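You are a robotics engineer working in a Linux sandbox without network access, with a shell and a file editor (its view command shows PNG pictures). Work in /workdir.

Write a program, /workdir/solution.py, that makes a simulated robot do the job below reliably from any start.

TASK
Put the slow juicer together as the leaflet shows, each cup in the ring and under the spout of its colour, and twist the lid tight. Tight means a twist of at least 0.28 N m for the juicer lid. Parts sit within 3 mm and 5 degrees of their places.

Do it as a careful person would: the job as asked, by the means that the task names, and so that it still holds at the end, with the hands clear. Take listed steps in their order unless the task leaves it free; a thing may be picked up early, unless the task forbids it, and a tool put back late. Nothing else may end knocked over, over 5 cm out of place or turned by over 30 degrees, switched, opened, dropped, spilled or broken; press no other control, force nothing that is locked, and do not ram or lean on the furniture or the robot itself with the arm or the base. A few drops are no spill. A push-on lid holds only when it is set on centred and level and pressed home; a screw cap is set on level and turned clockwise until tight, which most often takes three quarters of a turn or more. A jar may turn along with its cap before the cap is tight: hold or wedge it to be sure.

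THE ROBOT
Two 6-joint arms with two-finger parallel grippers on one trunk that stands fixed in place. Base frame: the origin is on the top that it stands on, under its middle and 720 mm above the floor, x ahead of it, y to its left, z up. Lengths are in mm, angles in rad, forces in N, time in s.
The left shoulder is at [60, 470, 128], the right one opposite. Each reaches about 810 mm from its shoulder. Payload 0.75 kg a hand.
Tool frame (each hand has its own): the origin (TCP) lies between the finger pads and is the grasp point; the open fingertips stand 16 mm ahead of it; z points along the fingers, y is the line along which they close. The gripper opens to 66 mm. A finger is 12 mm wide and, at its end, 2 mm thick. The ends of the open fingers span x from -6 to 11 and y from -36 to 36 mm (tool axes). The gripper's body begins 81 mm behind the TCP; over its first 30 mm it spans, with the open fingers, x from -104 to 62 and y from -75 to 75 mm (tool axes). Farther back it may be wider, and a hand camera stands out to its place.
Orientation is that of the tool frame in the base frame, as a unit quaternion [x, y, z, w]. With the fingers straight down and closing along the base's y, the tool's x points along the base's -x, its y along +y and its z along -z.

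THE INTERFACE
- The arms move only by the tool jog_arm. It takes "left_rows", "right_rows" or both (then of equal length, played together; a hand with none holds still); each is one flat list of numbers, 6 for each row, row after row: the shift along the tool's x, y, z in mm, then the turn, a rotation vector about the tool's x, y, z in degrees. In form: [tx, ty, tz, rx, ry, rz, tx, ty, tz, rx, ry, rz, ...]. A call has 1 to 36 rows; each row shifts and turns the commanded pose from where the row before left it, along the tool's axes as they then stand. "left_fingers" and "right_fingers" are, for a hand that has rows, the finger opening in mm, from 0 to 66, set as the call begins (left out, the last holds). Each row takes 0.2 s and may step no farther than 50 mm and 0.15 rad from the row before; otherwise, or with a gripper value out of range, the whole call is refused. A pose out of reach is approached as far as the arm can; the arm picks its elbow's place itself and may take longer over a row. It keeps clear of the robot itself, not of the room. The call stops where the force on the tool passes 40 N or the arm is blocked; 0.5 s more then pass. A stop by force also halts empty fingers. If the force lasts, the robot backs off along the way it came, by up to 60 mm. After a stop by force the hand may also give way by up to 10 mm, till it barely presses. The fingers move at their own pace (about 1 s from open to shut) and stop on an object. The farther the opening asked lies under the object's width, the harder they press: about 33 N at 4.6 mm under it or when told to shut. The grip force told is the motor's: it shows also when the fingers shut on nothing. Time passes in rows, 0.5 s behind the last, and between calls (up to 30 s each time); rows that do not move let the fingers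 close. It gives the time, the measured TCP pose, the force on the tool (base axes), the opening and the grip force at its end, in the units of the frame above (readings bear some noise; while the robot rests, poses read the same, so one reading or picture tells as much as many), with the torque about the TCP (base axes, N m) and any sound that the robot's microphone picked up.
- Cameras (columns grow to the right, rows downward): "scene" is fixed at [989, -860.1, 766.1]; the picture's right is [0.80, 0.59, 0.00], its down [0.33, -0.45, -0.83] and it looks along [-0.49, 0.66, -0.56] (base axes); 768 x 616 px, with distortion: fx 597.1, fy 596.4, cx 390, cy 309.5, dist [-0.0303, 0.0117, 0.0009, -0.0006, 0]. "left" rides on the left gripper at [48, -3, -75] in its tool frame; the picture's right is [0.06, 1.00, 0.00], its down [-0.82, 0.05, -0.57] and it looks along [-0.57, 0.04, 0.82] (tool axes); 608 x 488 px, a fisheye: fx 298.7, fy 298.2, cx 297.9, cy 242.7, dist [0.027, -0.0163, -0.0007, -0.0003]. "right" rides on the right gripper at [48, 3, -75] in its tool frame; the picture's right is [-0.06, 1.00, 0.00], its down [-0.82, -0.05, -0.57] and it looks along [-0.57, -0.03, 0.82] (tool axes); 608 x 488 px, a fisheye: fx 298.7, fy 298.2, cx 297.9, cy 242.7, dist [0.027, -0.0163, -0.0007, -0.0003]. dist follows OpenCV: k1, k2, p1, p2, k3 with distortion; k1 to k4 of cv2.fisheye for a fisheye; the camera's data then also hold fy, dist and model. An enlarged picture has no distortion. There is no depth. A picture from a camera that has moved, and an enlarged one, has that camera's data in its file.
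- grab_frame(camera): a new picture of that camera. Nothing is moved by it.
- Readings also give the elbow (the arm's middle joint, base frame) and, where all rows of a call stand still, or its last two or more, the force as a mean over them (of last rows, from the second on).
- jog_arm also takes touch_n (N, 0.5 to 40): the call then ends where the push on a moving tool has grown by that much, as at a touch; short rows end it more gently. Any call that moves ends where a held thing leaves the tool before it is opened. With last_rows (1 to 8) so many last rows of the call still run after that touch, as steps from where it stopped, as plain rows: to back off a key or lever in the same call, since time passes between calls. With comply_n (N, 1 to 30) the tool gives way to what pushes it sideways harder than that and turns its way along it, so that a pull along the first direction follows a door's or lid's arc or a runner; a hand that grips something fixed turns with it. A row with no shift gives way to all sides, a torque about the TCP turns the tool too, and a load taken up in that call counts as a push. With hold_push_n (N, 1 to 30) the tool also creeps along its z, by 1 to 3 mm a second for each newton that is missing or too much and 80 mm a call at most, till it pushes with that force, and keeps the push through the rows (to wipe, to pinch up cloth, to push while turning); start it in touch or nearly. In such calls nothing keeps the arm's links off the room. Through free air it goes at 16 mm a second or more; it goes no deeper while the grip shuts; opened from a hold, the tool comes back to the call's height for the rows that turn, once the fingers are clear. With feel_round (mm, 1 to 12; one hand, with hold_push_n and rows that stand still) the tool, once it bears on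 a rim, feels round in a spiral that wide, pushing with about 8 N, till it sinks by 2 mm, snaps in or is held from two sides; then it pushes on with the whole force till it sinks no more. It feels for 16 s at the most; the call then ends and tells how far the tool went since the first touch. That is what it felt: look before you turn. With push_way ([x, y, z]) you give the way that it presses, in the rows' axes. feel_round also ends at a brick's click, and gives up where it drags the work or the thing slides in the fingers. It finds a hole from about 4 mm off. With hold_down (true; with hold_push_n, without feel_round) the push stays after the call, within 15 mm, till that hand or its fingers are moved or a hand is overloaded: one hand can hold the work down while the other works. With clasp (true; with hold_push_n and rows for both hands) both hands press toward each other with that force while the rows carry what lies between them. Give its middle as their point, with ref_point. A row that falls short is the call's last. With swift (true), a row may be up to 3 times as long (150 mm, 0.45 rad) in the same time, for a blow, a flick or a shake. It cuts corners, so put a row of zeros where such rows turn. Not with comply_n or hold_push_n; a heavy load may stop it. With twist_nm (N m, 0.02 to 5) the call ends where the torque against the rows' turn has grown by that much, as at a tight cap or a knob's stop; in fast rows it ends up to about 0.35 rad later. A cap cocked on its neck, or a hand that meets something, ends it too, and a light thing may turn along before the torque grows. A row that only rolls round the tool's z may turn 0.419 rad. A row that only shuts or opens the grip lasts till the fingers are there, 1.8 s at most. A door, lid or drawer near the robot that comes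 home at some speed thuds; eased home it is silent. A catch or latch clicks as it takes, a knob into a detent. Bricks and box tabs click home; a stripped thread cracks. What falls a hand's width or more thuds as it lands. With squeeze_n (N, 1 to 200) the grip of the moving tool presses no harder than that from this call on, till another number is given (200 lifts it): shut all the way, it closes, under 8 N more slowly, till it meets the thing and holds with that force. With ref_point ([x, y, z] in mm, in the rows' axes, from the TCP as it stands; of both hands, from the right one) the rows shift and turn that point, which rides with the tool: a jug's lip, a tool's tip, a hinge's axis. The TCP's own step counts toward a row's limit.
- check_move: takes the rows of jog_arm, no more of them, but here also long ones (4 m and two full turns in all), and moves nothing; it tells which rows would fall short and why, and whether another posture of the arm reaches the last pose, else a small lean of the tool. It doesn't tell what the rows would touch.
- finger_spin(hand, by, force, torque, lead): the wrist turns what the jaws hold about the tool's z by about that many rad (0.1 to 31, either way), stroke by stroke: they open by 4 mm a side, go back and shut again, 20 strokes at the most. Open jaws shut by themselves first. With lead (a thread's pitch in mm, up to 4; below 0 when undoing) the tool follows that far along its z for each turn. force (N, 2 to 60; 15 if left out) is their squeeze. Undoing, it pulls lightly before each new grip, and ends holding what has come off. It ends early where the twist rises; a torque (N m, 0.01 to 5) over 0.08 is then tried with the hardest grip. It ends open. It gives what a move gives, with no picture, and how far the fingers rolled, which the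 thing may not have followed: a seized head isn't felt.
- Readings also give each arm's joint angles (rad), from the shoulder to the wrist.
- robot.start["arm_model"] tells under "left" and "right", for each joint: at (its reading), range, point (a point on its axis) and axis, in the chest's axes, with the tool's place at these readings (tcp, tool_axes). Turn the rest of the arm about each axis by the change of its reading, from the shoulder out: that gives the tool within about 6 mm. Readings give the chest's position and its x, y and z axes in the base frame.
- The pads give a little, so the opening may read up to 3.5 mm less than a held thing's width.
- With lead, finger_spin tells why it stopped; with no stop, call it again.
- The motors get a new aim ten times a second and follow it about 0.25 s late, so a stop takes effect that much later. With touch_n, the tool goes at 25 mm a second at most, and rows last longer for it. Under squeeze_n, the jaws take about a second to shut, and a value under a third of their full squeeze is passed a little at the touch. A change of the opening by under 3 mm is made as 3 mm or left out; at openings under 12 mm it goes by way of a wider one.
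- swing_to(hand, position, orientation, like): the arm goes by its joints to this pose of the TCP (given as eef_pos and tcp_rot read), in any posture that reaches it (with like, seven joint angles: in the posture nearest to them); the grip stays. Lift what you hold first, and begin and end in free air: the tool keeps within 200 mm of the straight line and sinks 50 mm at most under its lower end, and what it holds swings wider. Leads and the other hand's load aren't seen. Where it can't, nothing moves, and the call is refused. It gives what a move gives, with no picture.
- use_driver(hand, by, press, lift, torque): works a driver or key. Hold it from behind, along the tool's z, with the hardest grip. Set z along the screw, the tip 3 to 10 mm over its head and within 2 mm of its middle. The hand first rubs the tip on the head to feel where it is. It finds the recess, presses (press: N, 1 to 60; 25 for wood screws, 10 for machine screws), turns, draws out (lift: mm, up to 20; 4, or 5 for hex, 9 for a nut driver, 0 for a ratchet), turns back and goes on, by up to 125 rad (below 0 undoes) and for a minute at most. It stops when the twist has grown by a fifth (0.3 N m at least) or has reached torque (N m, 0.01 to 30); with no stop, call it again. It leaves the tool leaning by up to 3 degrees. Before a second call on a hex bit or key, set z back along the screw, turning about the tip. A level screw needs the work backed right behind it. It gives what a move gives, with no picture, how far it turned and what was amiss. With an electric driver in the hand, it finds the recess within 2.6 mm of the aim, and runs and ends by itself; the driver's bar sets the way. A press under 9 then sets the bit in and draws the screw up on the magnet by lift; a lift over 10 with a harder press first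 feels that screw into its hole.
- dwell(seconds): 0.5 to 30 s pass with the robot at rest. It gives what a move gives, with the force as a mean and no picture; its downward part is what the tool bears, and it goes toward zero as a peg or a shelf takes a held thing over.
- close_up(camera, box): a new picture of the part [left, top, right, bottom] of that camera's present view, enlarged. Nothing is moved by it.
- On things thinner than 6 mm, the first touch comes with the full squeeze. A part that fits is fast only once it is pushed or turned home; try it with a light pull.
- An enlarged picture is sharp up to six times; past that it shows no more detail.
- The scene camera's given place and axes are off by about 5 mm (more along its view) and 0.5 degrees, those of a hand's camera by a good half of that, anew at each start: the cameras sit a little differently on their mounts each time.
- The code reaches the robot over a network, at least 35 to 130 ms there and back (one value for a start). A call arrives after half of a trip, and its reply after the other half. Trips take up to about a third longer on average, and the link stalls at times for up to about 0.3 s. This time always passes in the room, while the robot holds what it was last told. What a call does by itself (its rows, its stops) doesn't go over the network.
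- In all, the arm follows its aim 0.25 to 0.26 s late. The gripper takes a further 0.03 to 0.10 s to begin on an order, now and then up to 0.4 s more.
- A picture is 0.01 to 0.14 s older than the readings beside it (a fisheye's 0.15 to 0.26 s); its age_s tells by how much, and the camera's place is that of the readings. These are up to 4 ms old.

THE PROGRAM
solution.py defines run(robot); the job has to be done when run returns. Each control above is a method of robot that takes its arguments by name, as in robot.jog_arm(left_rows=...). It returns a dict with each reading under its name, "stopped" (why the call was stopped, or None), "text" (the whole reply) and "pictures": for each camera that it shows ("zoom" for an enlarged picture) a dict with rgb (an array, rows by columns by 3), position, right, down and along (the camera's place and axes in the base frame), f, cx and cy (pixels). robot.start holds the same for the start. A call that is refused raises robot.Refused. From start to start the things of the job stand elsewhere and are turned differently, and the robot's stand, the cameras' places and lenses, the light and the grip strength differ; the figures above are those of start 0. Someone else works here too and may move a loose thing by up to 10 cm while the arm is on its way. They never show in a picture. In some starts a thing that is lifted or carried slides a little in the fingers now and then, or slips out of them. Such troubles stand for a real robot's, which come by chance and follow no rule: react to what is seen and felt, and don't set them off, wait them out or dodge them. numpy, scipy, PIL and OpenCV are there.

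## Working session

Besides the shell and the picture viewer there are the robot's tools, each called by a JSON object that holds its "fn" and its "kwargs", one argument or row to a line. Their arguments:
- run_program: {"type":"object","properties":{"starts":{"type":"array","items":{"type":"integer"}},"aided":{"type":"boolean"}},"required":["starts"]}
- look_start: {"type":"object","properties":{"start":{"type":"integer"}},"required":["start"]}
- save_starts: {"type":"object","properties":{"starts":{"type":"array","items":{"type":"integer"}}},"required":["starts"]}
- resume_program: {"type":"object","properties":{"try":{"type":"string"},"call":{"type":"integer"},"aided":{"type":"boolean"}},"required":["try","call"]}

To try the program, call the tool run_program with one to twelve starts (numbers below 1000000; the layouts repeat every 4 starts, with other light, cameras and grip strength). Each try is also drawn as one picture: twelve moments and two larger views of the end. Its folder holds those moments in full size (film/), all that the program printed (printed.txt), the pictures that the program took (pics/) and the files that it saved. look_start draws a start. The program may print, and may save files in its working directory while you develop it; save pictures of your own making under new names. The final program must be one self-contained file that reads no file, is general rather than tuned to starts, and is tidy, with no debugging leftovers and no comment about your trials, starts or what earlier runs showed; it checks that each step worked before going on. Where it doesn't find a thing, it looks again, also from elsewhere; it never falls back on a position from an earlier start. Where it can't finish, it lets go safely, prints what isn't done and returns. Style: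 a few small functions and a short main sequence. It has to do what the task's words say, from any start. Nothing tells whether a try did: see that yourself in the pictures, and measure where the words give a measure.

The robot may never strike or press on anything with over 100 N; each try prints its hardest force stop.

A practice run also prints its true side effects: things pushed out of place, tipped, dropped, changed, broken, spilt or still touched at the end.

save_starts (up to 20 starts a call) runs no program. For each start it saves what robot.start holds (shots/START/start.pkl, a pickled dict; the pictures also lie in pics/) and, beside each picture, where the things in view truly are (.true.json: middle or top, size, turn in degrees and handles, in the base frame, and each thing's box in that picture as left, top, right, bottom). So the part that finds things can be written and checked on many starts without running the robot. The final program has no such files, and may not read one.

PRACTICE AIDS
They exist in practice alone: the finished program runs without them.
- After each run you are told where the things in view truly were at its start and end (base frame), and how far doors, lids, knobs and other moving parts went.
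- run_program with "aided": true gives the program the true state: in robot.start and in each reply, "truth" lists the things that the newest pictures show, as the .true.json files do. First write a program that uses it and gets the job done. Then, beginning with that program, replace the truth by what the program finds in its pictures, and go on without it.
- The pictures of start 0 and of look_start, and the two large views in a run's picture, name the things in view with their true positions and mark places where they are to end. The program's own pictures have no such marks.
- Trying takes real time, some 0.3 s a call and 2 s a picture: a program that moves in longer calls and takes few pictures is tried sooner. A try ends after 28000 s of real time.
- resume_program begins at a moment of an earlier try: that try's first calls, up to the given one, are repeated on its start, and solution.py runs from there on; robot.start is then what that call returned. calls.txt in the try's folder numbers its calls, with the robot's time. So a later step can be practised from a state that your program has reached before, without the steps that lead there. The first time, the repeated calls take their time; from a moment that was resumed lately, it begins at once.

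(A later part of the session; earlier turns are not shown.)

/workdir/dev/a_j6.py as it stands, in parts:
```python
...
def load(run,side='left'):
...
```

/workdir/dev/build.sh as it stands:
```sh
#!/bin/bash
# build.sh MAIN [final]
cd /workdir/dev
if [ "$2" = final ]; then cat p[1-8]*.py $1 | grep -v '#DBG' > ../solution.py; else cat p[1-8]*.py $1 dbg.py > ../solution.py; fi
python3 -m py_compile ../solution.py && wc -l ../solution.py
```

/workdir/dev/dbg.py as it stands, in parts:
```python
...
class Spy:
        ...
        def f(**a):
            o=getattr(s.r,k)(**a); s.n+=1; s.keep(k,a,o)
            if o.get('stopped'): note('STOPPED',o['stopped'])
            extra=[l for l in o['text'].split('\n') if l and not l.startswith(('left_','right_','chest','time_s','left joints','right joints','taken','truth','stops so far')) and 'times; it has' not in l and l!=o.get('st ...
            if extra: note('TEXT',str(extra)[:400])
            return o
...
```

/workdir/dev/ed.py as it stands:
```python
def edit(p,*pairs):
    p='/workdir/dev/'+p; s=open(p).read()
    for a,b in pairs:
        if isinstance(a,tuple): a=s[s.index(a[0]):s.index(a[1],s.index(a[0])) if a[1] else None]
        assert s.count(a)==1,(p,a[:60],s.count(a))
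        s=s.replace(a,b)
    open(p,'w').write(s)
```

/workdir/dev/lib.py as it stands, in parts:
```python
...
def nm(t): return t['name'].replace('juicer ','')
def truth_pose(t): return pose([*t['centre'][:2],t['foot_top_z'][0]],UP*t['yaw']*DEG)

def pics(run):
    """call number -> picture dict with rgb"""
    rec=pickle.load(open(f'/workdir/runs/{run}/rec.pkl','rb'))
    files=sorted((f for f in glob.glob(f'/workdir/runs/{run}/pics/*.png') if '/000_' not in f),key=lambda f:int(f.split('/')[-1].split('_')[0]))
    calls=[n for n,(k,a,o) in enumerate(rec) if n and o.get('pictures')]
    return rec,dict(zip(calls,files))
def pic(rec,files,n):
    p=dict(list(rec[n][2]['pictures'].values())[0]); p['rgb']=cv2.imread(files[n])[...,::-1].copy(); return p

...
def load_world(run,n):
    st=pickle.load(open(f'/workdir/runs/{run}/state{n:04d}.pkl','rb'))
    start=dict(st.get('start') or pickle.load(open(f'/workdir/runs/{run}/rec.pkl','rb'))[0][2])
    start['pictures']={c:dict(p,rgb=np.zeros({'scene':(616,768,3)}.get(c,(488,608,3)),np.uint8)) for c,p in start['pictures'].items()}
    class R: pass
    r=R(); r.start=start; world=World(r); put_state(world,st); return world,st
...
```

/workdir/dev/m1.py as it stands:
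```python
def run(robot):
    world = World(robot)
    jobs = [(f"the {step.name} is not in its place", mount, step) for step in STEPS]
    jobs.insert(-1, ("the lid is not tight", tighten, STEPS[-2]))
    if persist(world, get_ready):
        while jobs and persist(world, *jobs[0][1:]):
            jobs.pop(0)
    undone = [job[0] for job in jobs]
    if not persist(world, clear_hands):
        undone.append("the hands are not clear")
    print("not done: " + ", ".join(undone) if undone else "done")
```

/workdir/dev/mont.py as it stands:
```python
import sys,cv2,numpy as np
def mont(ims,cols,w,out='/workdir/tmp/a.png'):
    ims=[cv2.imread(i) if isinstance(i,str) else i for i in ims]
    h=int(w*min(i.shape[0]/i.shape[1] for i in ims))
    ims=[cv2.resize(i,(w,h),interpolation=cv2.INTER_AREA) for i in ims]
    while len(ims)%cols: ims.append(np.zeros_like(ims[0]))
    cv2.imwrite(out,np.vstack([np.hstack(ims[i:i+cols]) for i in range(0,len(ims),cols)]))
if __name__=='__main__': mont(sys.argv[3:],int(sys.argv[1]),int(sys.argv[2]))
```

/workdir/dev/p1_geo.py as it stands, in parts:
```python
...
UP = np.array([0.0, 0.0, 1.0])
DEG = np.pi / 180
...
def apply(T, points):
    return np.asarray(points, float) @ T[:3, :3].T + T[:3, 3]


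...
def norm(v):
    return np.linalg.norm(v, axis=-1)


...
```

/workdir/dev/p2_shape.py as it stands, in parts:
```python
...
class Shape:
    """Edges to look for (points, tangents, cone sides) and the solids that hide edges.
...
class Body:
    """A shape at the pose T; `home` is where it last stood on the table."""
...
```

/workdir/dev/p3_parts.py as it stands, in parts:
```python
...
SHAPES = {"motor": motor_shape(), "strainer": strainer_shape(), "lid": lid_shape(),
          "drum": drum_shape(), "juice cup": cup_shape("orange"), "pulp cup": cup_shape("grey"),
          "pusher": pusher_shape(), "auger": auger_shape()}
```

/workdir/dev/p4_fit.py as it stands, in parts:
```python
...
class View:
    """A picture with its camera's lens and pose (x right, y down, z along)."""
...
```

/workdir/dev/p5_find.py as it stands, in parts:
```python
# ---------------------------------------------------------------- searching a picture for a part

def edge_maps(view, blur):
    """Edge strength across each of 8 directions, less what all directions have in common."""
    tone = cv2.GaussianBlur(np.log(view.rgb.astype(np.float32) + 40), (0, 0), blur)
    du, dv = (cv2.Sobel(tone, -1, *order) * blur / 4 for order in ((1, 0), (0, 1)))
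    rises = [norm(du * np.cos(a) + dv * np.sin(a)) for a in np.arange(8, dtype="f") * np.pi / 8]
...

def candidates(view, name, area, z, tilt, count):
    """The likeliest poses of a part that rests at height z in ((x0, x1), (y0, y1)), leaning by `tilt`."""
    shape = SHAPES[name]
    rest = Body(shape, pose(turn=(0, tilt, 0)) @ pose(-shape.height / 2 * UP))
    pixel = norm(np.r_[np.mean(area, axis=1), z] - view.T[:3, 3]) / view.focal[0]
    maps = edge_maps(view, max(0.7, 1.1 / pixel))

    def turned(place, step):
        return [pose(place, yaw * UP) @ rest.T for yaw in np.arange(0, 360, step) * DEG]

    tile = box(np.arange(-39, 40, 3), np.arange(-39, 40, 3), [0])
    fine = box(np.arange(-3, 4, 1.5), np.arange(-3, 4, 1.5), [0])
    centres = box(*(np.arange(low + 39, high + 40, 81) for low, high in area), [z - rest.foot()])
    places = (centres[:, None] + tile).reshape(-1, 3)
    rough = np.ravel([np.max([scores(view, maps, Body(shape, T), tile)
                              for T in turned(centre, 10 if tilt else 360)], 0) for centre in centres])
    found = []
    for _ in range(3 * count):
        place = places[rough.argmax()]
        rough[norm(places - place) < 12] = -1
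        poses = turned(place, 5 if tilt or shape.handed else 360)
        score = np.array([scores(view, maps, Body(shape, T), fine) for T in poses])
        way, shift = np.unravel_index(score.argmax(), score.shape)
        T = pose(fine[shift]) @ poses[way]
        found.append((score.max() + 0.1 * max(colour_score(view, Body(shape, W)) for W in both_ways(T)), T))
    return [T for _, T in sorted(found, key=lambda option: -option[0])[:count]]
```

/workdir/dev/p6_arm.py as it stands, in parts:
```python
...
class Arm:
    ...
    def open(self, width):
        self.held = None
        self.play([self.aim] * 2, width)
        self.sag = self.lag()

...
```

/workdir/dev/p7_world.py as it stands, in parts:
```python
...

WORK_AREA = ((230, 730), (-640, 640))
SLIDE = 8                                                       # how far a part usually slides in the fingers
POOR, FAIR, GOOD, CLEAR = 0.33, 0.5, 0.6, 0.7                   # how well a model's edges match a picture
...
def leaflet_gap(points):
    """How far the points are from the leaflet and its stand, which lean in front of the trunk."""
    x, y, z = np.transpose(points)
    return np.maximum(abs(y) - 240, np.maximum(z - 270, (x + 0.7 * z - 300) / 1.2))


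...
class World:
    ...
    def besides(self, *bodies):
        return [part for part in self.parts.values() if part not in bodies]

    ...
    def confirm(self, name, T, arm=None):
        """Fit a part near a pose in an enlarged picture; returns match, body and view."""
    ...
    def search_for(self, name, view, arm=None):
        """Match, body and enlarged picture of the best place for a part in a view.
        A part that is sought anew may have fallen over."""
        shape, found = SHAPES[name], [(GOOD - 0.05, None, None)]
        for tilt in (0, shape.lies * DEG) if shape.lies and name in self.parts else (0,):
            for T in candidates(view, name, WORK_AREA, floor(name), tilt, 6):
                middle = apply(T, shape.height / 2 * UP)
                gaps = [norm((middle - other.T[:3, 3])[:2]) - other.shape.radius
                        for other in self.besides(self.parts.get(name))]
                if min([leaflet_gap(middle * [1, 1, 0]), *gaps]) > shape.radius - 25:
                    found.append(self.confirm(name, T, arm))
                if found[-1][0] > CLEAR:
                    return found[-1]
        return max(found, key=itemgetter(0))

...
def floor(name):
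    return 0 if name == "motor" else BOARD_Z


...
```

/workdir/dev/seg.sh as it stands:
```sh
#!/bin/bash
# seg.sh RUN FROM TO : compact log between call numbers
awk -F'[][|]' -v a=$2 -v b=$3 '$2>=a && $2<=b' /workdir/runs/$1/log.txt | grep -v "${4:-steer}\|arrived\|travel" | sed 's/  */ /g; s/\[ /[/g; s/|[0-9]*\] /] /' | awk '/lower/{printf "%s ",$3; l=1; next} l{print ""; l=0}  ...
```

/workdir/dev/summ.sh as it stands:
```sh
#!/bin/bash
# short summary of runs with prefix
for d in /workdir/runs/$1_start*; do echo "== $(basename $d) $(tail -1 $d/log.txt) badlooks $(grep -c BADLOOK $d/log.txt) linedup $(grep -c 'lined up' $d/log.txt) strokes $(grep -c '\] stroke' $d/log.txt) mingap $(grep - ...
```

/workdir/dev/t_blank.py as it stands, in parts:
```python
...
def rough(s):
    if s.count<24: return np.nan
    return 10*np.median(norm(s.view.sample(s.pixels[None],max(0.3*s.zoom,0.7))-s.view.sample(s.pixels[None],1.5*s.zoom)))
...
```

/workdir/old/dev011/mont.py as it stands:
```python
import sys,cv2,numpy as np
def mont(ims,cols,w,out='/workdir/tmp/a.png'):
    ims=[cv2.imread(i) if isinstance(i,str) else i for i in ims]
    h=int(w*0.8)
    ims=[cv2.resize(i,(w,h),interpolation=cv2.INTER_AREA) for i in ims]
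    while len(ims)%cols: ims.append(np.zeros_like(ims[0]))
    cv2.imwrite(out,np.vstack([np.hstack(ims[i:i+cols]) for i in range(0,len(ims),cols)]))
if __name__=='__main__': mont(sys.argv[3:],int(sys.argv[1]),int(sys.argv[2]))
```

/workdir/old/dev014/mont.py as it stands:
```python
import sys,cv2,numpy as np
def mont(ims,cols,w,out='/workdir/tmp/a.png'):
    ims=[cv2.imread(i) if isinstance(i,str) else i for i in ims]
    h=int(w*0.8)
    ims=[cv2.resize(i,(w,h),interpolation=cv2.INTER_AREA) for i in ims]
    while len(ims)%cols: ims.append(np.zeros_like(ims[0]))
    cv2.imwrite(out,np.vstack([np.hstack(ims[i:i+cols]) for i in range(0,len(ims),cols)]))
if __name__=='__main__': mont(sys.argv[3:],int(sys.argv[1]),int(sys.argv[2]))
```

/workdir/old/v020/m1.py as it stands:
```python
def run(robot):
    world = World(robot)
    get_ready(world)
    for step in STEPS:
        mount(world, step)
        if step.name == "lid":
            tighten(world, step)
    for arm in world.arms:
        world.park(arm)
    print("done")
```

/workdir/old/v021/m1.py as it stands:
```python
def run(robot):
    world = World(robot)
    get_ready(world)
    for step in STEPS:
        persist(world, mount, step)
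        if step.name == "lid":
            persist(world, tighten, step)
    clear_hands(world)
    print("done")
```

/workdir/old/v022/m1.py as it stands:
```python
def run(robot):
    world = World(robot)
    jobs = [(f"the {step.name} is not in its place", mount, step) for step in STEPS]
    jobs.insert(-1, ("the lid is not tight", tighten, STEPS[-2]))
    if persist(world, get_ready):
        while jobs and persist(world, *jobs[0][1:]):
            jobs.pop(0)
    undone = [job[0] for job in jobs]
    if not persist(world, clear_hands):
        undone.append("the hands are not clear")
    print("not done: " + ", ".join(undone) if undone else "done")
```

View /workdir/tmp/a.png

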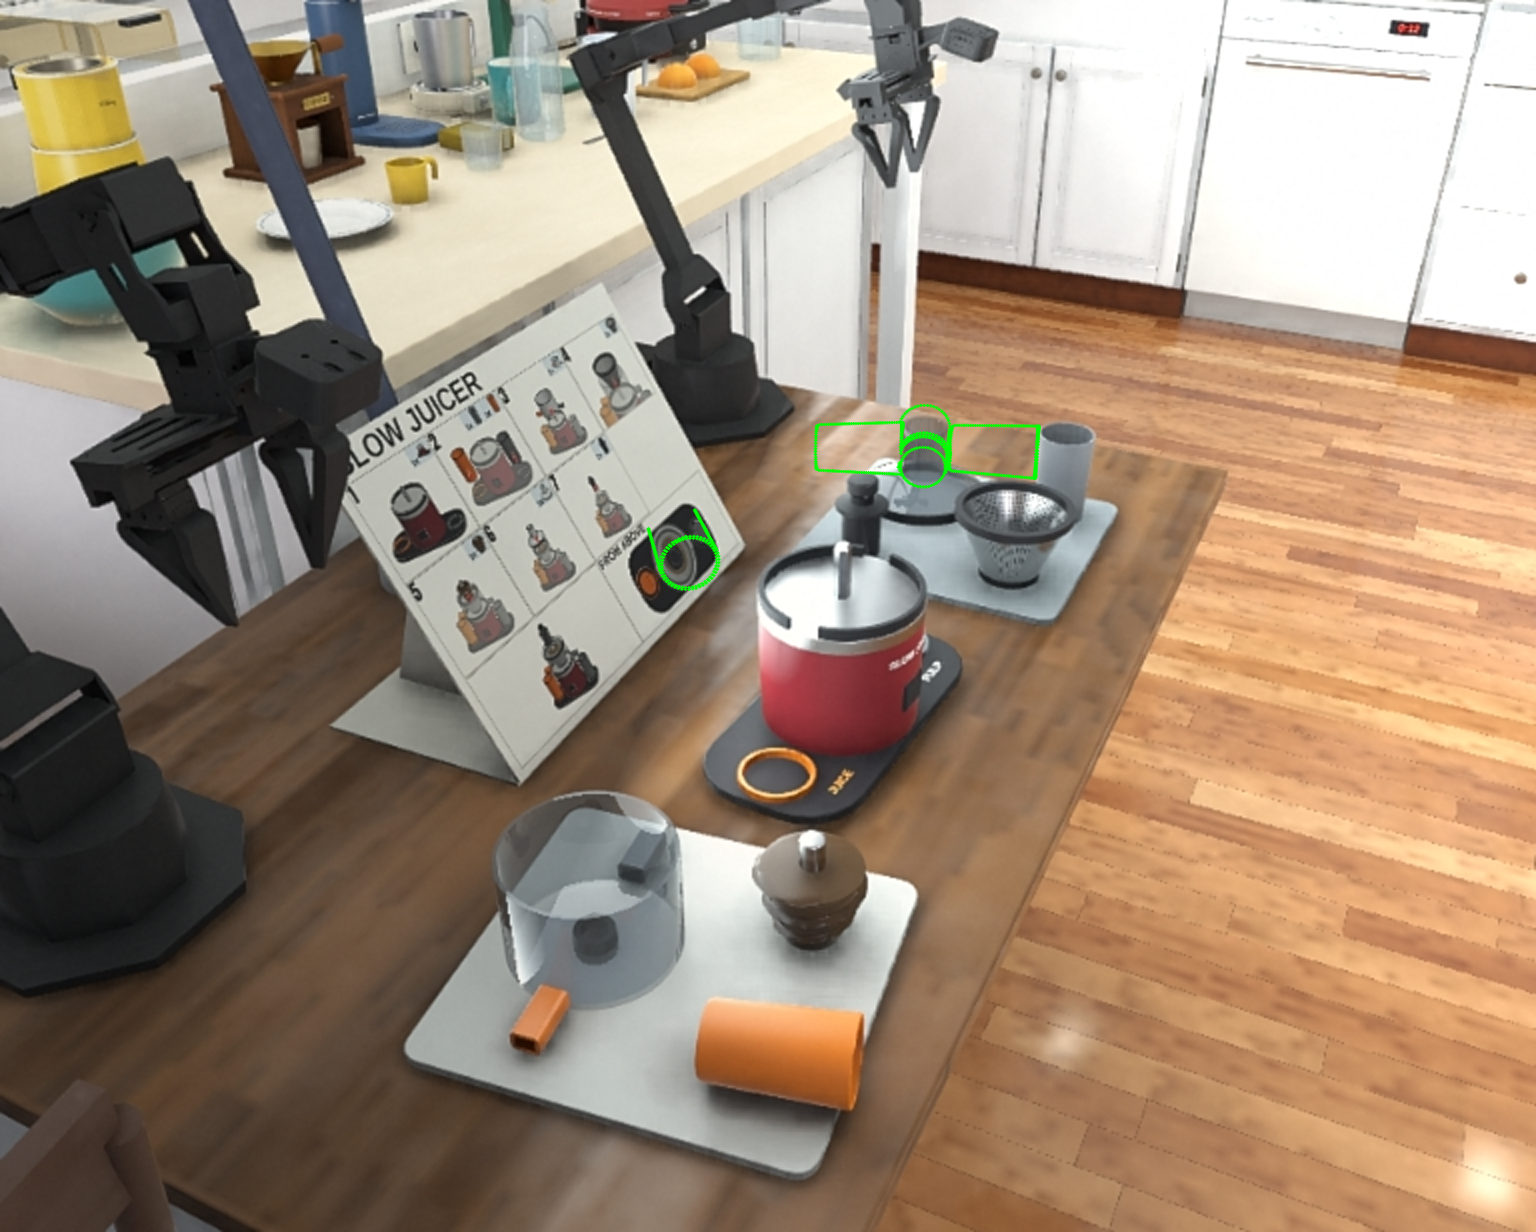

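```bash
cd /workdir; python3 - <<'E'
exec(open('dev/ed.py').read())
edit('p5_find.py',
 ("""def candidates(view, name, area, z, tilt, count):
    \"\"\"The likeliest poses of a part that rests at height z in ((x0, x1), (y0, y1)), leaning by `tilt`.\"\"\"
    shape = SHAPES[name]
""","""def candidates(view, shape, z, tilt, is_free, count=6):
    \"\"\"The likeliest poses of a shape that rests at height z on a free place, leaning by `tilt`.\"\"\"
"""),
 ("np.mean(area, axis=1)","np.mean(WORK_AREA, axis=1)"),("for low, high in area)","for low, high in WORK_AREA)"),
 ("max(0.7, 1.1 / pixel))","max(0.7, (2 if tilt else 1.1) / pixel))"),
 ("""    found = []
""","""    rough[~is_free(places)], found = -1, []
"""),
 ("""searching a picture for a part

""","""searching a picture for a part

WORK_AREA = ((230, 730), (-640, 640))


"""))
edit('p7_world.py',
 ("WORK_AREA = ((230, 730), (-640, 640))\n",""),
 (("        shape, found = SHAPES[name], [(GOOD","                if found[-1][0] > CLEAR"),'''        shape, found = SHAPES[name], [(GOOD - 0.05, None, None)]

        def is_free(places):
            gaps = [norm(places[:, :2] - other.T[:2, 3]) - other.shape.radius
                    for other in self.besides(self.parts.get(name))]
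            return np.min([leaflet_gap(places * [1, 1, 0]), *gaps], 0) > shape.radius - 25

        for tilt in (0, shape.lies * DEG) if shape.lies and name in self.parts else (0,):
            for T in candidates(view, shape, floor(name), tilt, is_free):
                found.append(self.confirm(name, T, arm))
'''))
E
cat > dev/t_lie.py <<'E'
exec(open('/workdir/dev/lib.py').read())
import multiprocessing as mp
def one(job):
    run,name,n0=job
    rec,files=pics(run)
    st=[f for f in sorted(glob.glob(f'/workdir/runs/{run}/state*')) if int(f[-8:-4])<=n0][-1]; world,_=load_world(run,int(st[-8:-4]))
    n=[n for n in files if rec[n][0]=='grab_frame' and rec[n][1]['camera']=='scene' and n>=n0][0]
    v=View(pic(rec,files,n)); v.T=world.scene.T; t=time.process_time(); shape=SHAPES[name]
    def is_free(places):
        gaps = [norm(places[:, :2] - other.T[:2, 3]) - other.shape.radius for other in world.besides(world.parts.get(name))]
        return np.min([leaflet_gap(places * [1, 1, 0]), *gaps], 0) > shape.radius - 25
    c=candidates(v,shape,8,shape.lies*DEG,is_free)
    tr=[x for x in rec[n][2]['truth'] if name in x['name']]
    return run,name,n,round(time.process_time()-t),tr and tr[0]['centre'],tr and [round(norm(apply(T,UP*shape.height/2)[:2]-tr[0]['centre'][:2])) for T in c]
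jobs=[('026_start25','juice cup',55),('026_start26','juice cup',58),('023_start24','juice cup',83),('025_start24','strainer',260),('025_start24','pusher',635),('026_start26','strainer',378),('026_start26','auger',528),('026_start26','pusher',698)]
with mp.Pool(2) as p:
    for o in p.map(one,jobs,1): print(*o)
E
python3 dev/t_lie.py; ls dev/t_*.py
```

```text
026_start25 juice cup 58 28 [592.0, -414.0, 35.0] [867, 860, 879, 873, 845, 754]
026_start26 juice cup 59 29 [574.0, -393.0, 35.0] [240, 10, 231, 224, 212, 859]
023_start24 juice cup 89 29 [529.0, -364.0, 35.0] [6, 1009, 768, 235, 751, 225]
025_start24 strainer 267 39 [542.0, 216.0, 49.0] [6, 14, 6, 48, 55, 137]
025_start24 pusher 642 37 [422.0, 175.0, 33.0] [7, 40, 33, 478, 486, 9]
026_start26 strainer 397 39 [470.0, 289.0, 46.0] [22, 96, 20, 10, 197, 28]
026_start26 auger 544 34 [536.0, -298.0, 43.0] [11, 526, 504, 522, 523, 606]
026_start26 pusher 717 37 [385.0, 262.0, 33.0] [861, 870, 873, 188, 171, 179]
dev/t_blank.py
dev/t_find.py
dev/t_hand.py
dev/t_lie.py
dev/t_look.py
dev/t_look2.py
dev/t_look3.py
dev/t_plan.py
dev/t_plan_lie.py
```

```bash
cd /workdir; dev/seg.sh 026_start26 717 744 | cut -c1-130; cat dev/t_find.py | head -30
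```

```text
[718] look pusher 0.0 s:24/ est [214.4 -541.6 6.9 2.3] TRUE [-148. 239. -4. 82.]
[719] look pusher 0.0 s:24/ est [-148.2 252.5 8.1 1.8] TRUE [-148. 239. -4. 82.]
[720] look pusher 0.0 s:0/ est [-68.5 30.6 4.2 1.4] TRUE [-148. 239. -4. 82.]
[721] look pusher 0.0 s:60/ est [226.4 -528.8 28.3 82.6] TRUE [-148. 239. -4. 82.]
[722] look pusher 0.0 s:51/ est [198.3 -555. 27.4 82.3] TRUE [-148. 239. -4. 82.]
[731] BADLOOK pusher 51.9 s:22/40,45,85,61,88,19|r:50/37,56,87,78,78,41|l:42/70,59,84,56,42,71,31 [1.1 0.2] [0.6 0.2] [1.4 0.8] [1
[731] BADLOOK pusher 58.1 s:24/38,44,87,64,88,19|r:50/45,54,88,80,78,45|l:55/70,59,80,57,49,74,31 [1.2 0.2] [0.5 0.3] [0.1 0. ] [1
[731] BADLOOK pusher 55.7 s:19/40,46,85,61,88,22|r:51/48,57,88,81,85,40|l:52/70,58,86,57,49,75,28 [1.3 0.3] [0.7 0.2] [0.7 0.7] [1
[731] BADLOOK pusher 56.7 s:24/38,44,86,64,90,21|r:45/42,56,88,82,85,43|l:47/69,59,82,58,51,75,30 [1.3 0.2] [0.6 0.3] [0.1 0.1] [1
[731] OFF pusher [0. 0. 0.] [0. 0.]
[734] BADLOOK pusher 53.9 s:10/55,84,57,30|r:50/52,61,81,76,80,49|l:44/67,62,70,56,45,91,30 [0.9 0.2] [0.5 0.2] [2. 0.2] [1.5 0. ]
[734] BADLOOK pusher 57.7 s:14/54,84,57,30|r:59/53,61,81,76,80,51|l:53/66,61,71,56,45,91,31 [0.8 0.2] [0.5 0.2] [0.2 0.1] [0.8 0. 
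[734] BADLOOK pusher 54.6 s:8/55,84,55,30|r:51/56,62,81,76,80,51|l:41/66,60,72,57,50,91,30 [1.2 0.3] [0.4 0.2] [1.7 1. ] [1.5 0. ]
[734] BADLOOK pusher 59.1 s:16/55,85,57,30|r:63/56,61,82,77,80,51|l:53/66,60,71,56,47,91,31 [1.1 0.2] [0.6 0.2] [0.2 0.3] [0.8 0. 
[734] OFF pusher [3.6 87.5 9.1] [0.4 -3.6]
[740] look pusher 0.0 s:27/ est [216.5 -542.3 6.1 2.5] TRUE [-148. 239. -4. 82.]
[741] look pusher 0.0 s:22/ est [-148.3 252.7 8. 1.8] TRUE [-148. 239. -4. 82.]
[742] look pusher 0.0 s:0/ est [-65.6 26.4 7.6 2. ] TRUE [-148. 239. -4. 82.]
[743] look pusher 0.0 s:61/ est [226.4 -528.9 28.3 82.4] TRUE [-148. 239. -4. 82.]
[744] look pusher 0.0 s:39/ est [198.7 -554.9 27.6 82.7] TRUE [-148. 239. -4. 82.]
[744] PLAN pusher 48.53 right -3.91 25.47 7.61 1
from lib import *
for s in range(20):
    st=pickle.load(open(f'/workdir/shots/{s}/start.pkl','rb')); tr={nm(t):t for t in json.load(open(f'/workdir/shots/{s}/pics/000_scene.true.json'))['things']}
    v=View(st['pictures']['scene']); t0=time.time(); o=[]
    for n in SHAPES:
        c=candidates(v,n,((250,730),(-640,640)),0 if n=='motor' else 8,4)
        T=truth_pose(tr[n]); d=[norm(x[:2,3]-T[:2,3]) for x in c]; k=int(np.argmin(d))
        o.append(f"{n[:5]} {k if d[k]<32 else 'X'}/{d[k]:.0f}"+(f"/{rotvec(c[k]@inv(T))[2]/DEG:.0f}" if SHAPES[n].handed else ''))
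    print(s,' | '.join(o),round(time.time()-t0,1),flush=True)
```

```bash
cd /workdir; cat > dev/t_find.py <<'E'
from lib import *
import multiprocessing as mp
def one(s):
    st=pickle.load(open(f'/workdir/shots/{s}/start.pkl','rb')); tr={nm(t):t for t in json.load(open(f'/workdir/shots/{s}/pics/000_scene.true.json'))['things']}
    v=View(st['pictures']['scene']); o=[]; known=[]
    for n,shape in SHAPES.items():
        def is_free(places):
            gaps = [norm(places[:, :2] - other.T[:2, 3]) - other.shape.radius for other in known]
            return np.min([leaflet_gap(places * [1, 1, 0]), *gaps], 0) > shape.radius - 25
        c=candidates(v,shape,floor(n),0,is_free)
        T=truth_pose(tr[n]); d=[norm(x[:2,3]-T[:2,3]) for x in c]; k=next((i for i,x in enumerate(d) if x<25),None); known.append(Body(shape,T))
        o.append('X' if k is None else str(k))
    return f"{s}:"+''.join(o)
with mp.Pool(2) as p: print(*p.map(one,range(20),1))
E
cd dev; time python3 t_find.py
```

```text
0:01100100 1:00000000 2:00000000 3:00000000 4:00000000 5:00000000 6:00000000 7:00000000 8:00000000 9:00000000 10:00000000 11:00000000 12:00000000 13:20100000 14:00000000 15:00004000 16:00000000 17:00000000 18:00000100 19:00000000
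real	2m20.875s
user	4m27.370s
sys	0m4.396s
```

```bash
cd /workdir
dev/build.sh m1.py
```

```text
1667 ../solution.py
```

{"fn": "run_program", "kwargs": {
  "starts": [27,28,29,30,31,32],
  "aided": true
}}

```text
start 27: the program ran to its end; ended at 782 s after 529 calls; force stops 0; side effects: none; picture: runs/027_start27/film.png
truly, at the start (base frame, mm): juicer motor middle [469.0, -45.0, 87.0], turned 88.0 degrees; juice cup middle [553.0, -410.0, 56.0], turned 90.0 degrees; pulp cup middle [561.0, 362.0, 56.0], turned 81.0 degrees; juicer drum middle [415.0, -340.0, 51.0], turned 90.0 degrees; juicer strainer middle [529.0, 226.0, 46.0], turned 81.0 degrees; juicer auger middle [553.0, -280.0, 51.0], turned 90.0 degrees; juicer pusher middle [378.0, 227.0, 50.0], turned 81.0 degrees; juicer lid middle [413.0, 363.0, 51.0], turned 81.0 degrees; grey draining board middle [465.0, 299.0, 4.0], turned 81.0 degrees; white draining board middle [475.0, -340.0, 4.0], turned 90.0 degrees; juicer leaflet middle [169.0, -58.0, 133.0], turned 86.0 degrees
truly, at the end (base frame, mm): juicer motor middle [469.0, -45.0, 87.0], turned 88.0 degrees; juice cup middle [464.0, -153.0, 60.0], turned 144.0 degrees; pulp cup middle [475.0, 64.0, 60.0], turned 34.0 degrees; juicer drum middle [471.0, -45.0, 168.0], turned 88.0 degrees; juicer strainer middle [471.0, -45.0, 167.0], turned 77.0 degrees; juicer auger middle [552.0, -270.0, 51.0], turned 97.0 degrees; juicer pusher middle [378.0, 227.0, 50.0], turned 81.0 degrees; juicer lid middle [413.0, 363.0, 51.0], turned 81.0 degrees; white draining board middle [475.0, -340.0, 4.0], turned 90.0 degrees; grey draining board middle [465.0, 299.0, 4.0], turned 81.0 degrees
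trouble: the auger or its seat was lost from sight
trouble: the auger or its seat was lost from sight
trouble: the auger or its seat was lost from sight
trouble: stopped in row 5 (right hand): the held thing left the tool; the commanded pose is now the measured one
trouble: the auger or its seat was lost from sight
trouble: the auger or its seat was lost from sight
not done: the auger is not in its place, the lid is not in its place, the lid is not tight, the pusher is not in its place

start 28: the program ran to its end; ended at 849 s after 500 calls; force stops 0; side effects: ju auger on the floor; picture: runs/027_start28/film.png
truly, at the start (base frame, mm): juicer motor middle [470.0, -50.0, 87.0], turned 89.0 degrees; juice cup middle [537.0, -410.0, 56.0], turned 90.0 degrees; pulp cup middle [548.0, 354.0, 56.0], turned 99.0 degrees; juicer drum middle [399.0, -340.0, 51.0], turned 90.0 degrees; juicer strainer middle [561.0, 214.0, 46.0], turned 99.0 degrees; juicer auger middle [537.0, -280.0, 51.0], turned 90.0 degrees; juicer pusher middle [416.0, 168.0, 50.0], turned 99.0 degrees; juicer lid middle [407.0, 308.0, 51.0], turned 99.0 degrees; juicer leaflet middle [187.0, -25.0, 133.0], turned 95.0 degrees; grey draining board middle [477.0, 264.0, 4.0], turned 99.0 degrees; white draining board middle [459.0, -340.0, 4.0], turned 90.0 degrees
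truly, at the end (base frame, mm): juicer motor middle [470.0, -50.0, 87.0], turned 89.0 degrees; juice cup middle [468.0, -159.0, 60.0], turned 151.0 degrees; pulp cup middle [471.0, 57.0, 60.0], turned 45.0 degrees; juicer drum middle [471.0, -50.0, 168.0], turned 89.0 degrees; juicer strainer middle [472.0, -51.0, 167.0], turned 102.0 degrees; juicer auger middle [2010.0, 365.0, -685.0], turned -87.0 degrees; juicer pusher middle [416.0, 168.0, 50.0], turned 99.0 degrees; juicer lid middle [407.0, 308.0, 51.0], turned 99.0 degrees; white draining board middle [458.0, -340.0, 4.0], turned 90.0 degrees; grey draining board middle [477.0, 264.0, 4.0], turned 99.0 degrees
trouble: the auger or its seat was lost from sight
trouble: the auger or its seat was lost from sight
trouble: stopped in row 13 (right hand): the held thing left the tool; the commanded pose is now the measured one
trouble: the auger is not where it should be
trouble: the auger is not where it should be
trouble: the auger is not where it should be
not done: the auger is not in its place, the lid is not in its place, the lid is not tight, the pusher is not in its place

start 29: the program ran to its end; ended at 1603 s after 924 calls; force stops 0; side effects: none; picture: runs/027_start29/film.png
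truly, at the start (base frame, mm): juicer motor middle [469.0, -45.0, 87.0], turned 86.0 degrees; juice cup middle [572.0, -418.0, 56.0], turned 97.0 degrees; pulp cup middle [537.0, 378.0, 56.0], turned 90.0 degrees; juicer drum middle [426.0, -366.0, 51.0], turned 97.0 degrees; juicer strainer middle [528.0, 238.0, 46.0], turned 90.0 degrees; juicer auger middle [556.0, -289.0, 51.0], turned 97.0 degrees; juicer pusher middle [378.0, 214.0, 50.0], turned 90.0 degrees; juicer lid middle [390.0, 354.0, 51.0], turned 90.0 degrees; juicer leaflet middle [173.0, -33.0, 133.0], turned 92.0 degrees; grey draining board middle [453.0, 300.0, 4.0], turned 90.0 degrees; white draining board middle [486.0, -358.0, 4.0], turned 97.0 degrees
truly, at the end (base frame, mm): juicer motor middle [469.0, -45.0, 87.0], turned 86.0 degrees; juice cup middle [461.0, -153.0, 60.0], turned 158.0 degrees; pulp cup middle [476.0, 61.0, 60.0], turned 38.0 degrees; juicer drum middle [469.0, -45.0, 168.0], turned 85.0 degrees; juicer strainer middle [469.0, -46.0, 167.0], turned 80.0 degrees; juicer auger middle [469.0, -45.0, 182.0], turned 86.0 degrees; juicer pusher middle [291.0, 163.0, 25.0], turned -58.0 degrees; juicer lid middle [469.0, -45.0, 241.0], turned -2.0 degrees; white draining board middle [486.0, -358.0, 4.0], turned 97.0 degrees; grey draining board middle [453.0, 300.0, 4.0], turned 90.0 degrees
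trouble: stopped in row 5 (right hand): the held thing left the tool; the commanded pose is now the measured one
trouble: the auger or its seat was lost from sight
trouble: stopped in row 7 (left hand): the held thing left the tool; the commanded pose is now the measured one
trouble: the pusher is not where it should be
trouble: a place is out of the right arm's reach
trouble: the pusher is not where it should be
trouble: the pusher is not where it should be
trouble: the pusher is not where it should be
not done: the pusher is not in its place

start 30: the program ran to its end; ended at 716 s after 556 calls; force stops 0; side effects: none; picture: runs/027_start30/film.png
truly, at the start (base frame, mm): juicer motor middle [500.0, -16.0, 87.0], turned 81.0 degrees; juice cup middle [556.0, -403.0, 56.0], turned 93.0 degrees; pulp cup middle [542.0, 398.0, 56.0], turned 90.0 degrees; juicer drum middle [415.0, -340.0, 51.0], turned 93.0 degrees; juicer strainer middle [532.0, 258.0, 46.0], turned 90.0 degrees; juicer auger middle [550.0, -273.0, 51.0], turned 93.0 degrees; juicer pusher middle [382.0, 234.0, 50.0], turned 90.0 degrees; juicer lid middle [395.0, 374.0, 51.0], turned 90.0 degrees; grey draining board middle [457.0, 320.0, 4.0], turned 90.0 degrees; white draining board middle [475.0, -337.0, 4.0], turned 93.0 degrees
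truly, at the end (base frame, mm): juicer motor middle [500.0, -16.0, 87.0], turned 81.0 degrees; juice cup middle [481.0, -122.0, 60.0], turned -175.0 degrees; pulp cup middle [519.0, 90.0, 60.0], turned 31.0 degrees; juicer drum middle [500.0, -16.0, 168.0], turned 80.0 degrees; juicer strainer middle [500.0, -16.0, 167.0], turned 88.0 degrees; juicer auger middle [500.0, -16.0, 182.0], turned 81.0 degrees; juicer pusher middle [500.0, -16.0, 273.0], turned 111.0 degrees; juicer lid middle [500.0, -16.0, 241.0], turned -1.0 degrees; white draining board middle [475.0, -337.0, 4.0], turned 93.0 degrees; grey draining board middle [457.0, 320.0, 4.0], turned 90.0 degrees
trouble: the juice cup is not where it should be
done

start 31: the program ran to its end; ended at 724 s after 529 calls; force stops 0; side effects: none; picture: runs/027_start31/film.png
truly, at the start (base frame, mm): juicer motor middle [469.0, -45.0, 87.0], turned 88.0 degrees; juice cup middle [553.0, -410.0, 56.0], turned 90.0 degrees; pulp cup middle [561.0, 362.0, 56.0], turned 81.0 degrees; juicer drum middle [415.0, -340.0, 51.0], turned 90.0 degrees; juicer strainer middle [529.0, 226.0, 46.0], turned 81.0 degrees; juicer auger middle [553.0, -280.0, 51.0], turned 90.0 degrees; juicer pusher middle [378.0, 227.0, 50.0], turned 81.0 degrees; juicer lid middle [413.0, 363.0, 51.0], turned 81.0 degrees; juicer leaflet middle [169.0, -58.0, 133.0], turned 86.0 degrees; grey draining board middle [465.0, 299.0, 4.0], turned 81.0 degrees; white draining board middle [475.0, -340.0, 4.0], turned 90.0 degrees
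truly, at the end (base frame, mm): juicer motor middle [469.0, -45.0, 87.0], turned 88.0 degrees; juice cup middle [464.0, -152.0, 60.0], turned 167.0 degrees; pulp cup middle [475.0, 62.0, 60.0], turned 30.0 degrees; juicer drum middle [469.0, -45.0, 168.0], turned 87.0 degrees; juicer strainer middle [470.0, -45.0, 167.0], turned 72.0 degrees; juicer auger middle [469.0, -45.0, 182.0], turned 88.0 degrees; juicer pusher middle [469.0, -45.0, 273.0], turned 108.0 degrees; juicer lid middle [469.0, -45.0, 241.0], turned -5.0 degrees; white draining board middle [475.0, -340.0, 4.0], turned 90.0 degrees; grey draining board middle [465.0, 299.0, 4.0], turned 81.0 degrees
trouble: the juice cup is not where it should be
trouble: stopped in row 11 (left hand): the held thing left the tool; the commanded pose is now the measured one
done

start 32: the program ran to its end; ended at 735 s after 536 calls; force stops 0; side effects: none; picture: runs/027_start32/film.png
truly, at the start (base frame, mm): juicer motor middle [470.0, -50.0, 87.0], turned 89.0 degrees; juice cup middle [537.0, -410.0, 56.0], turned 90.0 degrees; pulp cup middle [548.0, 354.0, 56.0], turned 99.0 degrees; juicer drum middle [399.0, -340.0, 51.0], turned 90.0 degrees; juicer strainer middle [561.0, 214.0, 46.0], turned 99.0 degrees; juicer auger middle [537.0, -280.0, 51.0], turned 90.0 degrees; juicer pusher middle [416.0, 168.0, 50.0], turned 99.0 degrees; juicer lid middle [407.0, 308.0, 51.0], turned 99.0 degrees; grey draining board middle [477.0, 264.0, 4.0], turned 99.0 degrees; white draining board middle [459.0, -340.0, 4.0], turned 90.0 degrees; juicer leaflet middle [187.0, -25.0, 133.0], turned 95.0 degrees
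truly, at the end (base frame, mm): juicer motor middle [470.0, -50.0, 87.0], turned 89.0 degrees; juice cup middle [469.0, -158.0, 60.0], turned 140.0 degrees; pulp cup middle [472.0, 57.0, 60.0], turned 47.0 degrees; juicer drum middle [469.0, -50.0, 168.0], turned 89.0 degrees; juicer strainer middle [469.0, -50.0, 167.0], turned 97.0 degrees; juicer auger middle [469.0, -50.0, 182.0], turned 89.0 degrees; juicer pusher middle [468.0, -50.0, 273.0], turned 115.0 degrees; juicer lid middle [469.0, -50.0, 241.0], turned 0.0 degrees; white draining board middle [459.0, -340.0, 4.0], turned 90.0 degrees; grey draining board middle [477.0, 264.0, 4.0], turned 99.0 degrees
trouble: stopped in row 7 (left hand): the held thing left the tool; the commanded pose is now the measured one
done
```

```bash
cd /workdir; dev/summ.sh 027 130 12; for s in 27 28 29; do echo == $s; grep 'BADLOOK auger' runs/027_start$s/log.txt | sed 's/  */ /g; s#/[0-9,]*##g; s/\[[0-9. ]*\] //g' | cut -c1-130 | awk 'NR%4==1' | head -8; done
```

```text
== 027_start27 [529|782] cpu 163.56 badlooks 20 linedup 4 strokes 0 mingap 28
[273|338] TROUBLE the auger or its seat was lost from sight
[318|418] TROUBLE the auger or its seat was lost from sight
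[373|510] TROUBLE the auger or its seat was lost from sight
[423|595] STOPPED stopped in row 5 (right hand): the held thing left the tool; the commanded pose is now the measured one
[423|595] TROUBLE stopped in row 5 (right hand): the held thing left the tool; the commanded pose is now the measured one
[463|657] TROUBLE the auger or its seat was lost from sight
[516|745] TROUBLE the auger or its seat was lost from sight
== 027_start28 [500|849] cpu 505.90 badlooks 20 linedup 4 strokes 0 mingap 28
[242|270] TROUBLE the auger or its seat was lost from sight
[282|344] TROUBLE the auger or its seat was lost from sight
[284|358] STOPPED stopped in row 13 (right hand): the held thing left the tool; the commanded pose is now the measured one
[284|358] TEXT ['heard: thud']
[284|358] TROUBLE stopped in row 13 (right hand): the held thing left the tool; the commanded pose is now the measured one
[285|359] TEXT ['heard: thud, thud, thud']
[356|520] TROUBLE the auger is not where it should be
[424|681] TROUBLE the auger is not where it should be
[496|835] TROUBLE the auger is not where it should be
== 027_start29 [924|1603] cpu 1031.72 badlooks 22 linedup 6 strokes 2 mingap 23.21
[247|284] STOPPED stopped in row 5 (right hand): the held thing left the tool; the commanded pose is now the measured one
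[247|284] TROUBLE stopped in row 5 (right hand): the held thing left the tool; the commanded pose is now the measured one
[289|346] TROUBLE the auger or its seat was lost from sight
[507|691] STOPPED stopped in row 7 (left hand): the held thing left the tool; the commanded pose is now the measured one
[507|691] TROUBLE stopped in row 7 (left hand): the held thing left the tool; the commanded pose is now the measured one
[630|966] TROUBLE the pusher is not where it should be
[699|1124] TROUBLE a place is out of the right arm's reach
[820|1393] TROUBLE the pusher is not where it should be
[871|1490] TROUBLE the pusher is not where it should be
[920|1587] TROUBLE the pusher is not where it should be
== 027_start30 [556|716] cpu 184.17 badlooks 13 linedup 8 strokes 2 mingap 28
[51|44] TROUBLE the juice cup is not where it should be
== 027_start31 [529|724] cpu 189.48 badlooks 5 linedup 7 strokes 4 mingap 28
[29|39] TROUBLE the juice cup is not where it should be
[338|433] STOPPED stopped in row 11 (left hand): the held thing left the tool; the commanded pose is now the measured one
[338|433] TEXT ['heard: thud']
[338|433] TROUBLE stopped in row 11 (left hand): the held thing left the tool; the commanded pose is now the measured one
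== 027_start32 [536|735] cpu 187.46 badlooks 1 linedup 7 strokes 2 mingap 28
[224|278] STOPPED stopped in row 7 (left hand): the held thing left the tool; the commanded pose is now the measured one
[224|278] TROUBLE stopped in row 7 (left hand): the held thing left the tool; the commanded pose is now the measured one
== 27
[273|338] BADLOOK auger 64.0 s:68|l:0|r:56 est [ -1.7 1.8 239.9 0.2] TRUE [ -1. 2. 241. 0.]
[318|418] BADLOOK auger 64.0 s:68|l:0|r:58 est [ -2.4 2.5 237.8 1.2] TRUE [ -2. 2. 238. 1.]
[373|510] BADLOOK auger 65.4 s:72|l:0|r:66 est [ -1.2 0.5 238.2 0.3] TRUE [ -1. 0. 239. 0.]
[463|657] BADLOOK auger 62.8 s:70|l:0|r:65 est TRUE [ 0. 2. 240. 0.]
[516|745] BADLOOK auger 65.4 s:69|l:0|r:64 est [ -1.5 1.7 238.7 0.9] TRUE [ -1. 1. 239. 1.]
== 28
[242|270] BADLOOK auger 67.0 s:69|l:0|r:64 est [ 1.6 -0.8 234.9 1. ] TRUE [ 1. 0. 235. 1.]
[282|344] BADLOOK auger 66.0 s:69|l:0|r:64 est [ 1.9 -1.6 237.3 1.8] TRUE [ 1. -1. 237. 2.]
[356|520] BADLOOK auger 3.4 s:3|r:20 est [ 156.3 -260.1 27.5 69.4] TRUE [1540. 415. -748. 70.]
[424|681] BADLOOK auger 3.5 s:4|r:22 est [ 152.2 -266.3 27. 68.6] TRUE [1540. 415. -748. 70.]
[496|835] BADLOOK auger 2.9 s:4|r:16 est [ 153.6 -257.8 27.7 69.5] TRUE [1540. 415. -748. 70.]
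== 29
[289|346] BADLOOK auger 59.6 s:72|l:0|r:45 est TRUE [ 0. 0. 236. 1.]
[333|427] BADLOOK auger 61.6 s:73|l:0|r:55 est [ 0.2 -0.2 234.6 1. ] TRUE [ 0. 0. 235. 1.]
```

```bash
cd /workdir; cat > dev/a_slip.py <<'E'
import pickle,sys,glob,numpy as np
for d in sorted(glob.glob('/workdir/runs/0[12]*_start*'))+sorted(glob.glob('/workdir/runs/0[3-9]*_start*')):
    if len(sys.argv)>1 and not any(a in d for a in sys.argv[1:]): continue
    try: rec=pickle.load(open(d+'/rec.pkl','rb'))
    except Exception as e: continue
    for n,(k,a,o) in enumerate(rec):
        if 'left the tool' in (o.get('stopped') or ''):
            side='left' if 'left_rows' in a else 'right'
            p=np.array(o[side+'_eef_pos']); p0=np.array(rec[n-1][2][side+'_eef_pos'])
            tr=next((rec[m][2]['truth'] for m in range(n-1,0,-1) if rec[m][2].get('truth')),None)
            if not tr: print(d,n); continue
            t=min((t for t in tr if 'board' not in t['name'] and 'motor' not in t['name']),key=lambda t:np.linalg.norm(np.add(t['centre'],[0,0,30])-p0)-(100 if t['centre'][2]>62 and t['centre'][2] not in (167,168,182,241) else 0))
            after=next((u for m in range(n+3,len(rec)) for u in rec[m][2].get('truth') or [] if u['name']==t['name']),None)
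            print(d.split('/')[-1],n,t['name'][-8:],'rows',len(a[side+'_rows'])//6,o['stopped'][11:17],'tcp',p0.round(),'->',p.round(),'w',rec[n-1][2][side+'_width'],o[side+'_width'],'lands',after and (after['centre'],after.get('tilt')))
E
python3 dev/a_slip.py
```

```text
021_start11 89 pulp cup rows 9 row 9  tcp [510. 150. 188.] -> [468.  74. 133.] w 52.5 0.0 lands ([475.0, 68.0, 65.0], 18)Traceback (most recent call last):
  File "/workdir/dev/a_slip.py", line 9, in <module>
    p=np.array(o[side+'_eef_pos']); p0=np.array(rec[n-1][2][side+'_eef_pos'])
                                                ~~~~~~~~~~~^^^^^^^^^^^^^^^^^
KeyError: 'right_eef_pos'
```

```bash
cd /workdir; dev/seg.sh 027_start29 495 700 | sed 's#/[0-9,]*##g' | grep -v CHECK | cut -c1-150 | awk '!/look pusher 0.0/ || /:[5-9][0-9] /' | head -70
```

```text
[498] look pusher 27.8 s:69|l:62 [1.5 0.8] [1.2 0. ] [1.4 0. ] est [-89.5 261.3 7. 0. ] TRUE [-91. 259. 8. 0.]
[498] look pusher 29.2 s:69|l:61 [2.2 0.9] [0.9 0. ] [1. 0.] est [-89.2 261.7 6.3 0. ] TRUE [-91. 259. 8. 0.]
[501] look pusher 23.4 s:70|l:62 [1.8 0.4] [1.9 0. ] [1.4 0. ] est [-89.9 259.9 6.2 0. ] TRUE [-91. 259. 8. 0.]
[501] look pusher 23.6 s:70|l:66 [1.5 0.3] [0.7 0. ] [0.8 0. ] est [-89.6 259.3 5.9 0. ] TRUE [-91. 259. 8. 0.]
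[505] look pusher 16.2 s:81|l:60 [1.7 0.3] [0.9 0. ] [1. 0.] est [-89.8 260.5 6.9 0. ] TRUE [-91. 259. 8. 0.]
[505] look pusher 16.0 s:83|l:60 [1.5 0.2] [0.4 0. ] [0.4 0. ] est [-89.4 260.7 6.9 0. ] TRUE [-91. 259. 8. 0.]
[505] grasp miss [0.2 -1.2 0.1 0.1 -0.2 0.3]
[506] width 30.00
[507] STOPPED stopped in row 7 (left hand): the held thing left the tool; the commanded pose is now the measured one
[507] TROUBLE stopped in row 7 (left hand): the held thing left the tool; the commanded pose is now the measured one
[515] look motor 12.6 l:69 [3.7 0.2] est [0. 0. 0. 0.] TRUE [0. 0. 0. 0.]
[516] look motor 18.3 r:69 [8.9 0.8] est [0. 0. 0. 0.] TRUE [0. 0. 0. 0.]
[524] look pusher 0.0 s:50 est [-221.7 -194.1 24.4 81.6] TRUE [-178. 208. -9. 82.]
[526] look pusher 0.0 s:61 est [-171.5 213.2 24.8 80.2] TRUE [-178. 208. -9. 82.]
[530] look motor 10.0 l:69 [0.1 0. ] est [0. 0. 0. 0.] TRUE [0. 0. 0. 0.]
[544] look motor 18.1 r:66 [0.2 0. ] est [0. 0. 0. 0.] TRUE [0. 0. 0. 0.]
[550] look pusher 0.0 r:56 est [35.9 229.1 8.7 0.5] TRUE [-178. 208. -9. 82.]
[553] look pusher 0.0 r:61 est [73.8 264.2 23.7 84.4] TRUE [-178. 208. -9. 82.]
[560] look motor 16.0 l:74 [2.6 0.4] est [0. 0. 0. 0.] TRUE [0. 0. 0. 0.]
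[563] look pusher 0.0 l:56 est [159.6 -269.4 -0.9 3.3] TRUE [-178. 208. -9. 82.]
[568] look pusher 0.0 l:65 est [172.9 -292.9 16.4 81.9] TRUE [-178. 208. -9. 82.]
[569] look pusher 0.0 l:54 est [169.6 -283.7 24.5 83.6] TRUE [-178. 208. -9. 82.]
[570] look pusher 0.0 l:50 est [159.1 -268.4 23.1 85.1] TRUE [-178. 208. -9. 82.]
[572] look pusher 0.0 l:60 est [-193.8 442. 33.8 89.8] TRUE [-178. 208. -9. 82.]
[576] look motor 25.3 r:69 [5.5 0.6] est [0. 0. 0. 0.] TRUE [0. 0. 0. 0.]
[588] look pusher 0.0 r:53 est [88.6 349.1 17.5 82.3] TRUE [-178. 208. -9. 82.]
[592] look motor 9.8 l:58 [0.6 0.3] est [0. 0. 0. 0.] TRUE [0. 0. 0. 0.]
[594] look pusher 0.0 l:51 est [184.2 -192.6 5.3 0.8] TRUE [-178. 208. -9. 82.]
[595] look pusher 0.0 l:53 est [178.3 -185.2 10.7 1.7] TRUE [-178. 208. -9. 82.]
[608] look motor 20.9 r:62 [3.1 0.3] est [0. 0. 0. 0.] TRUE [0. 0. 0. 0.]
[619] look pusher 0.0 r:51 est [192.1 299.6 23.4 82.4] TRUE [-178. 208. -9. 82.]
[621] PLAN pusher 10.35 right -66.13 6.47 8.06 1
[625] look drum 22.2 l:61 [4.6 0.4] est [-0.5 -0.5 123.8 0.3] TRUE [0. 0. 125. 0.]
[630] BADLOOK pusher -4.9 s:17|r:29 [9.6 2.4] [1. 0.7] [0.4 0. ] est [165.5 -274.5 28.7 82.4] TRUE [-178. 208. -9. 82.]
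[630] BADLOOK pusher -3.0 s:21|r:38 [7.7 1.8] [1.1 0.4] [0.3 0. ] est [174.6 -282.8 46.6 80. ] TRUE [-178. 208. -9. 82.]
[630] BADLOOK pusher -4.1 s:17|r:35 [26.6 5.2] [0.9 0.5] [0.3 0. ] est [165.6 -274.2 28.8 82.2] TRUE [-178. 208. -9. 82.]
[630] BADLOOK pusher -3.3 s:14|r:41 [18. 3.2] [0.4 0.2] [0.1 0. ] est [164.3 -291.9 39.2 81.7] TRUE [-178. 208. -9. 82.]
[630] TROUBLE the pusher is not where it should be
[635] look motor 13.9 l:69 [4.2 0.2] est [0. 0. 0. 0.] TRUE [0. 0. 0. 0.]
[636] look motor 19.6 r:70 [9.3 0.4] est [0. 0. 0. 0.] TRUE [0. 0. 0. 0.]
[647] look pusher 0.0 s:57 est [-171.7 213.1 24.6 80.3] TRUE [-178. 208. -9. 82.]
[651] look motor 15.0 l:72 [0. 0.] est [0. 0. 0. 0.] TRUE [0. 0. 0. 0.]
[665] look motor 16.8 r:65 [0.2 0.1] est [0. 0. 0. 0.] TRUE [0. 0. 0. 0.]
[670] look pusher 0.0 r:59 est [47.2 255.3 13.3 0.7] TRUE [-178. 208. -9. 82.]
[681] look motor 19.9 l:76 [1.7 0.4] est [0. 0. 0. 0.] TRUE [0. 0. 0. 0.]
[689] look pusher 0.0 l:53 est [171.9 -286.1 19.3 83. ] TRUE [-178. 208. -9. 82.]
[691] look pusher 0.0 l:54 est [135.8 -246.6 31. 81.9] TRUE [-178. 208. -9. 82.]
[692] look pusher 0.0 l:62 est [165.3 -269.1 21. 83.4] TRUE [-178. 208. -9. 82.]
[693] look pusher 0.0 l:88 est [133.9 -244.2 45.4 83.3] TRUE [-178. 208. -9. 82.]
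[693] PLAN pusher 10.06 right -165.74 46.47 -23.31 1
[697] look drum 23.8 l:64 [4.9 0.3] est [-0.5 -0.5 123.8 0.3] TRUE [0. 0. 125. 0.]
[699] TROUBLE a place is out of the right arm's reach
```

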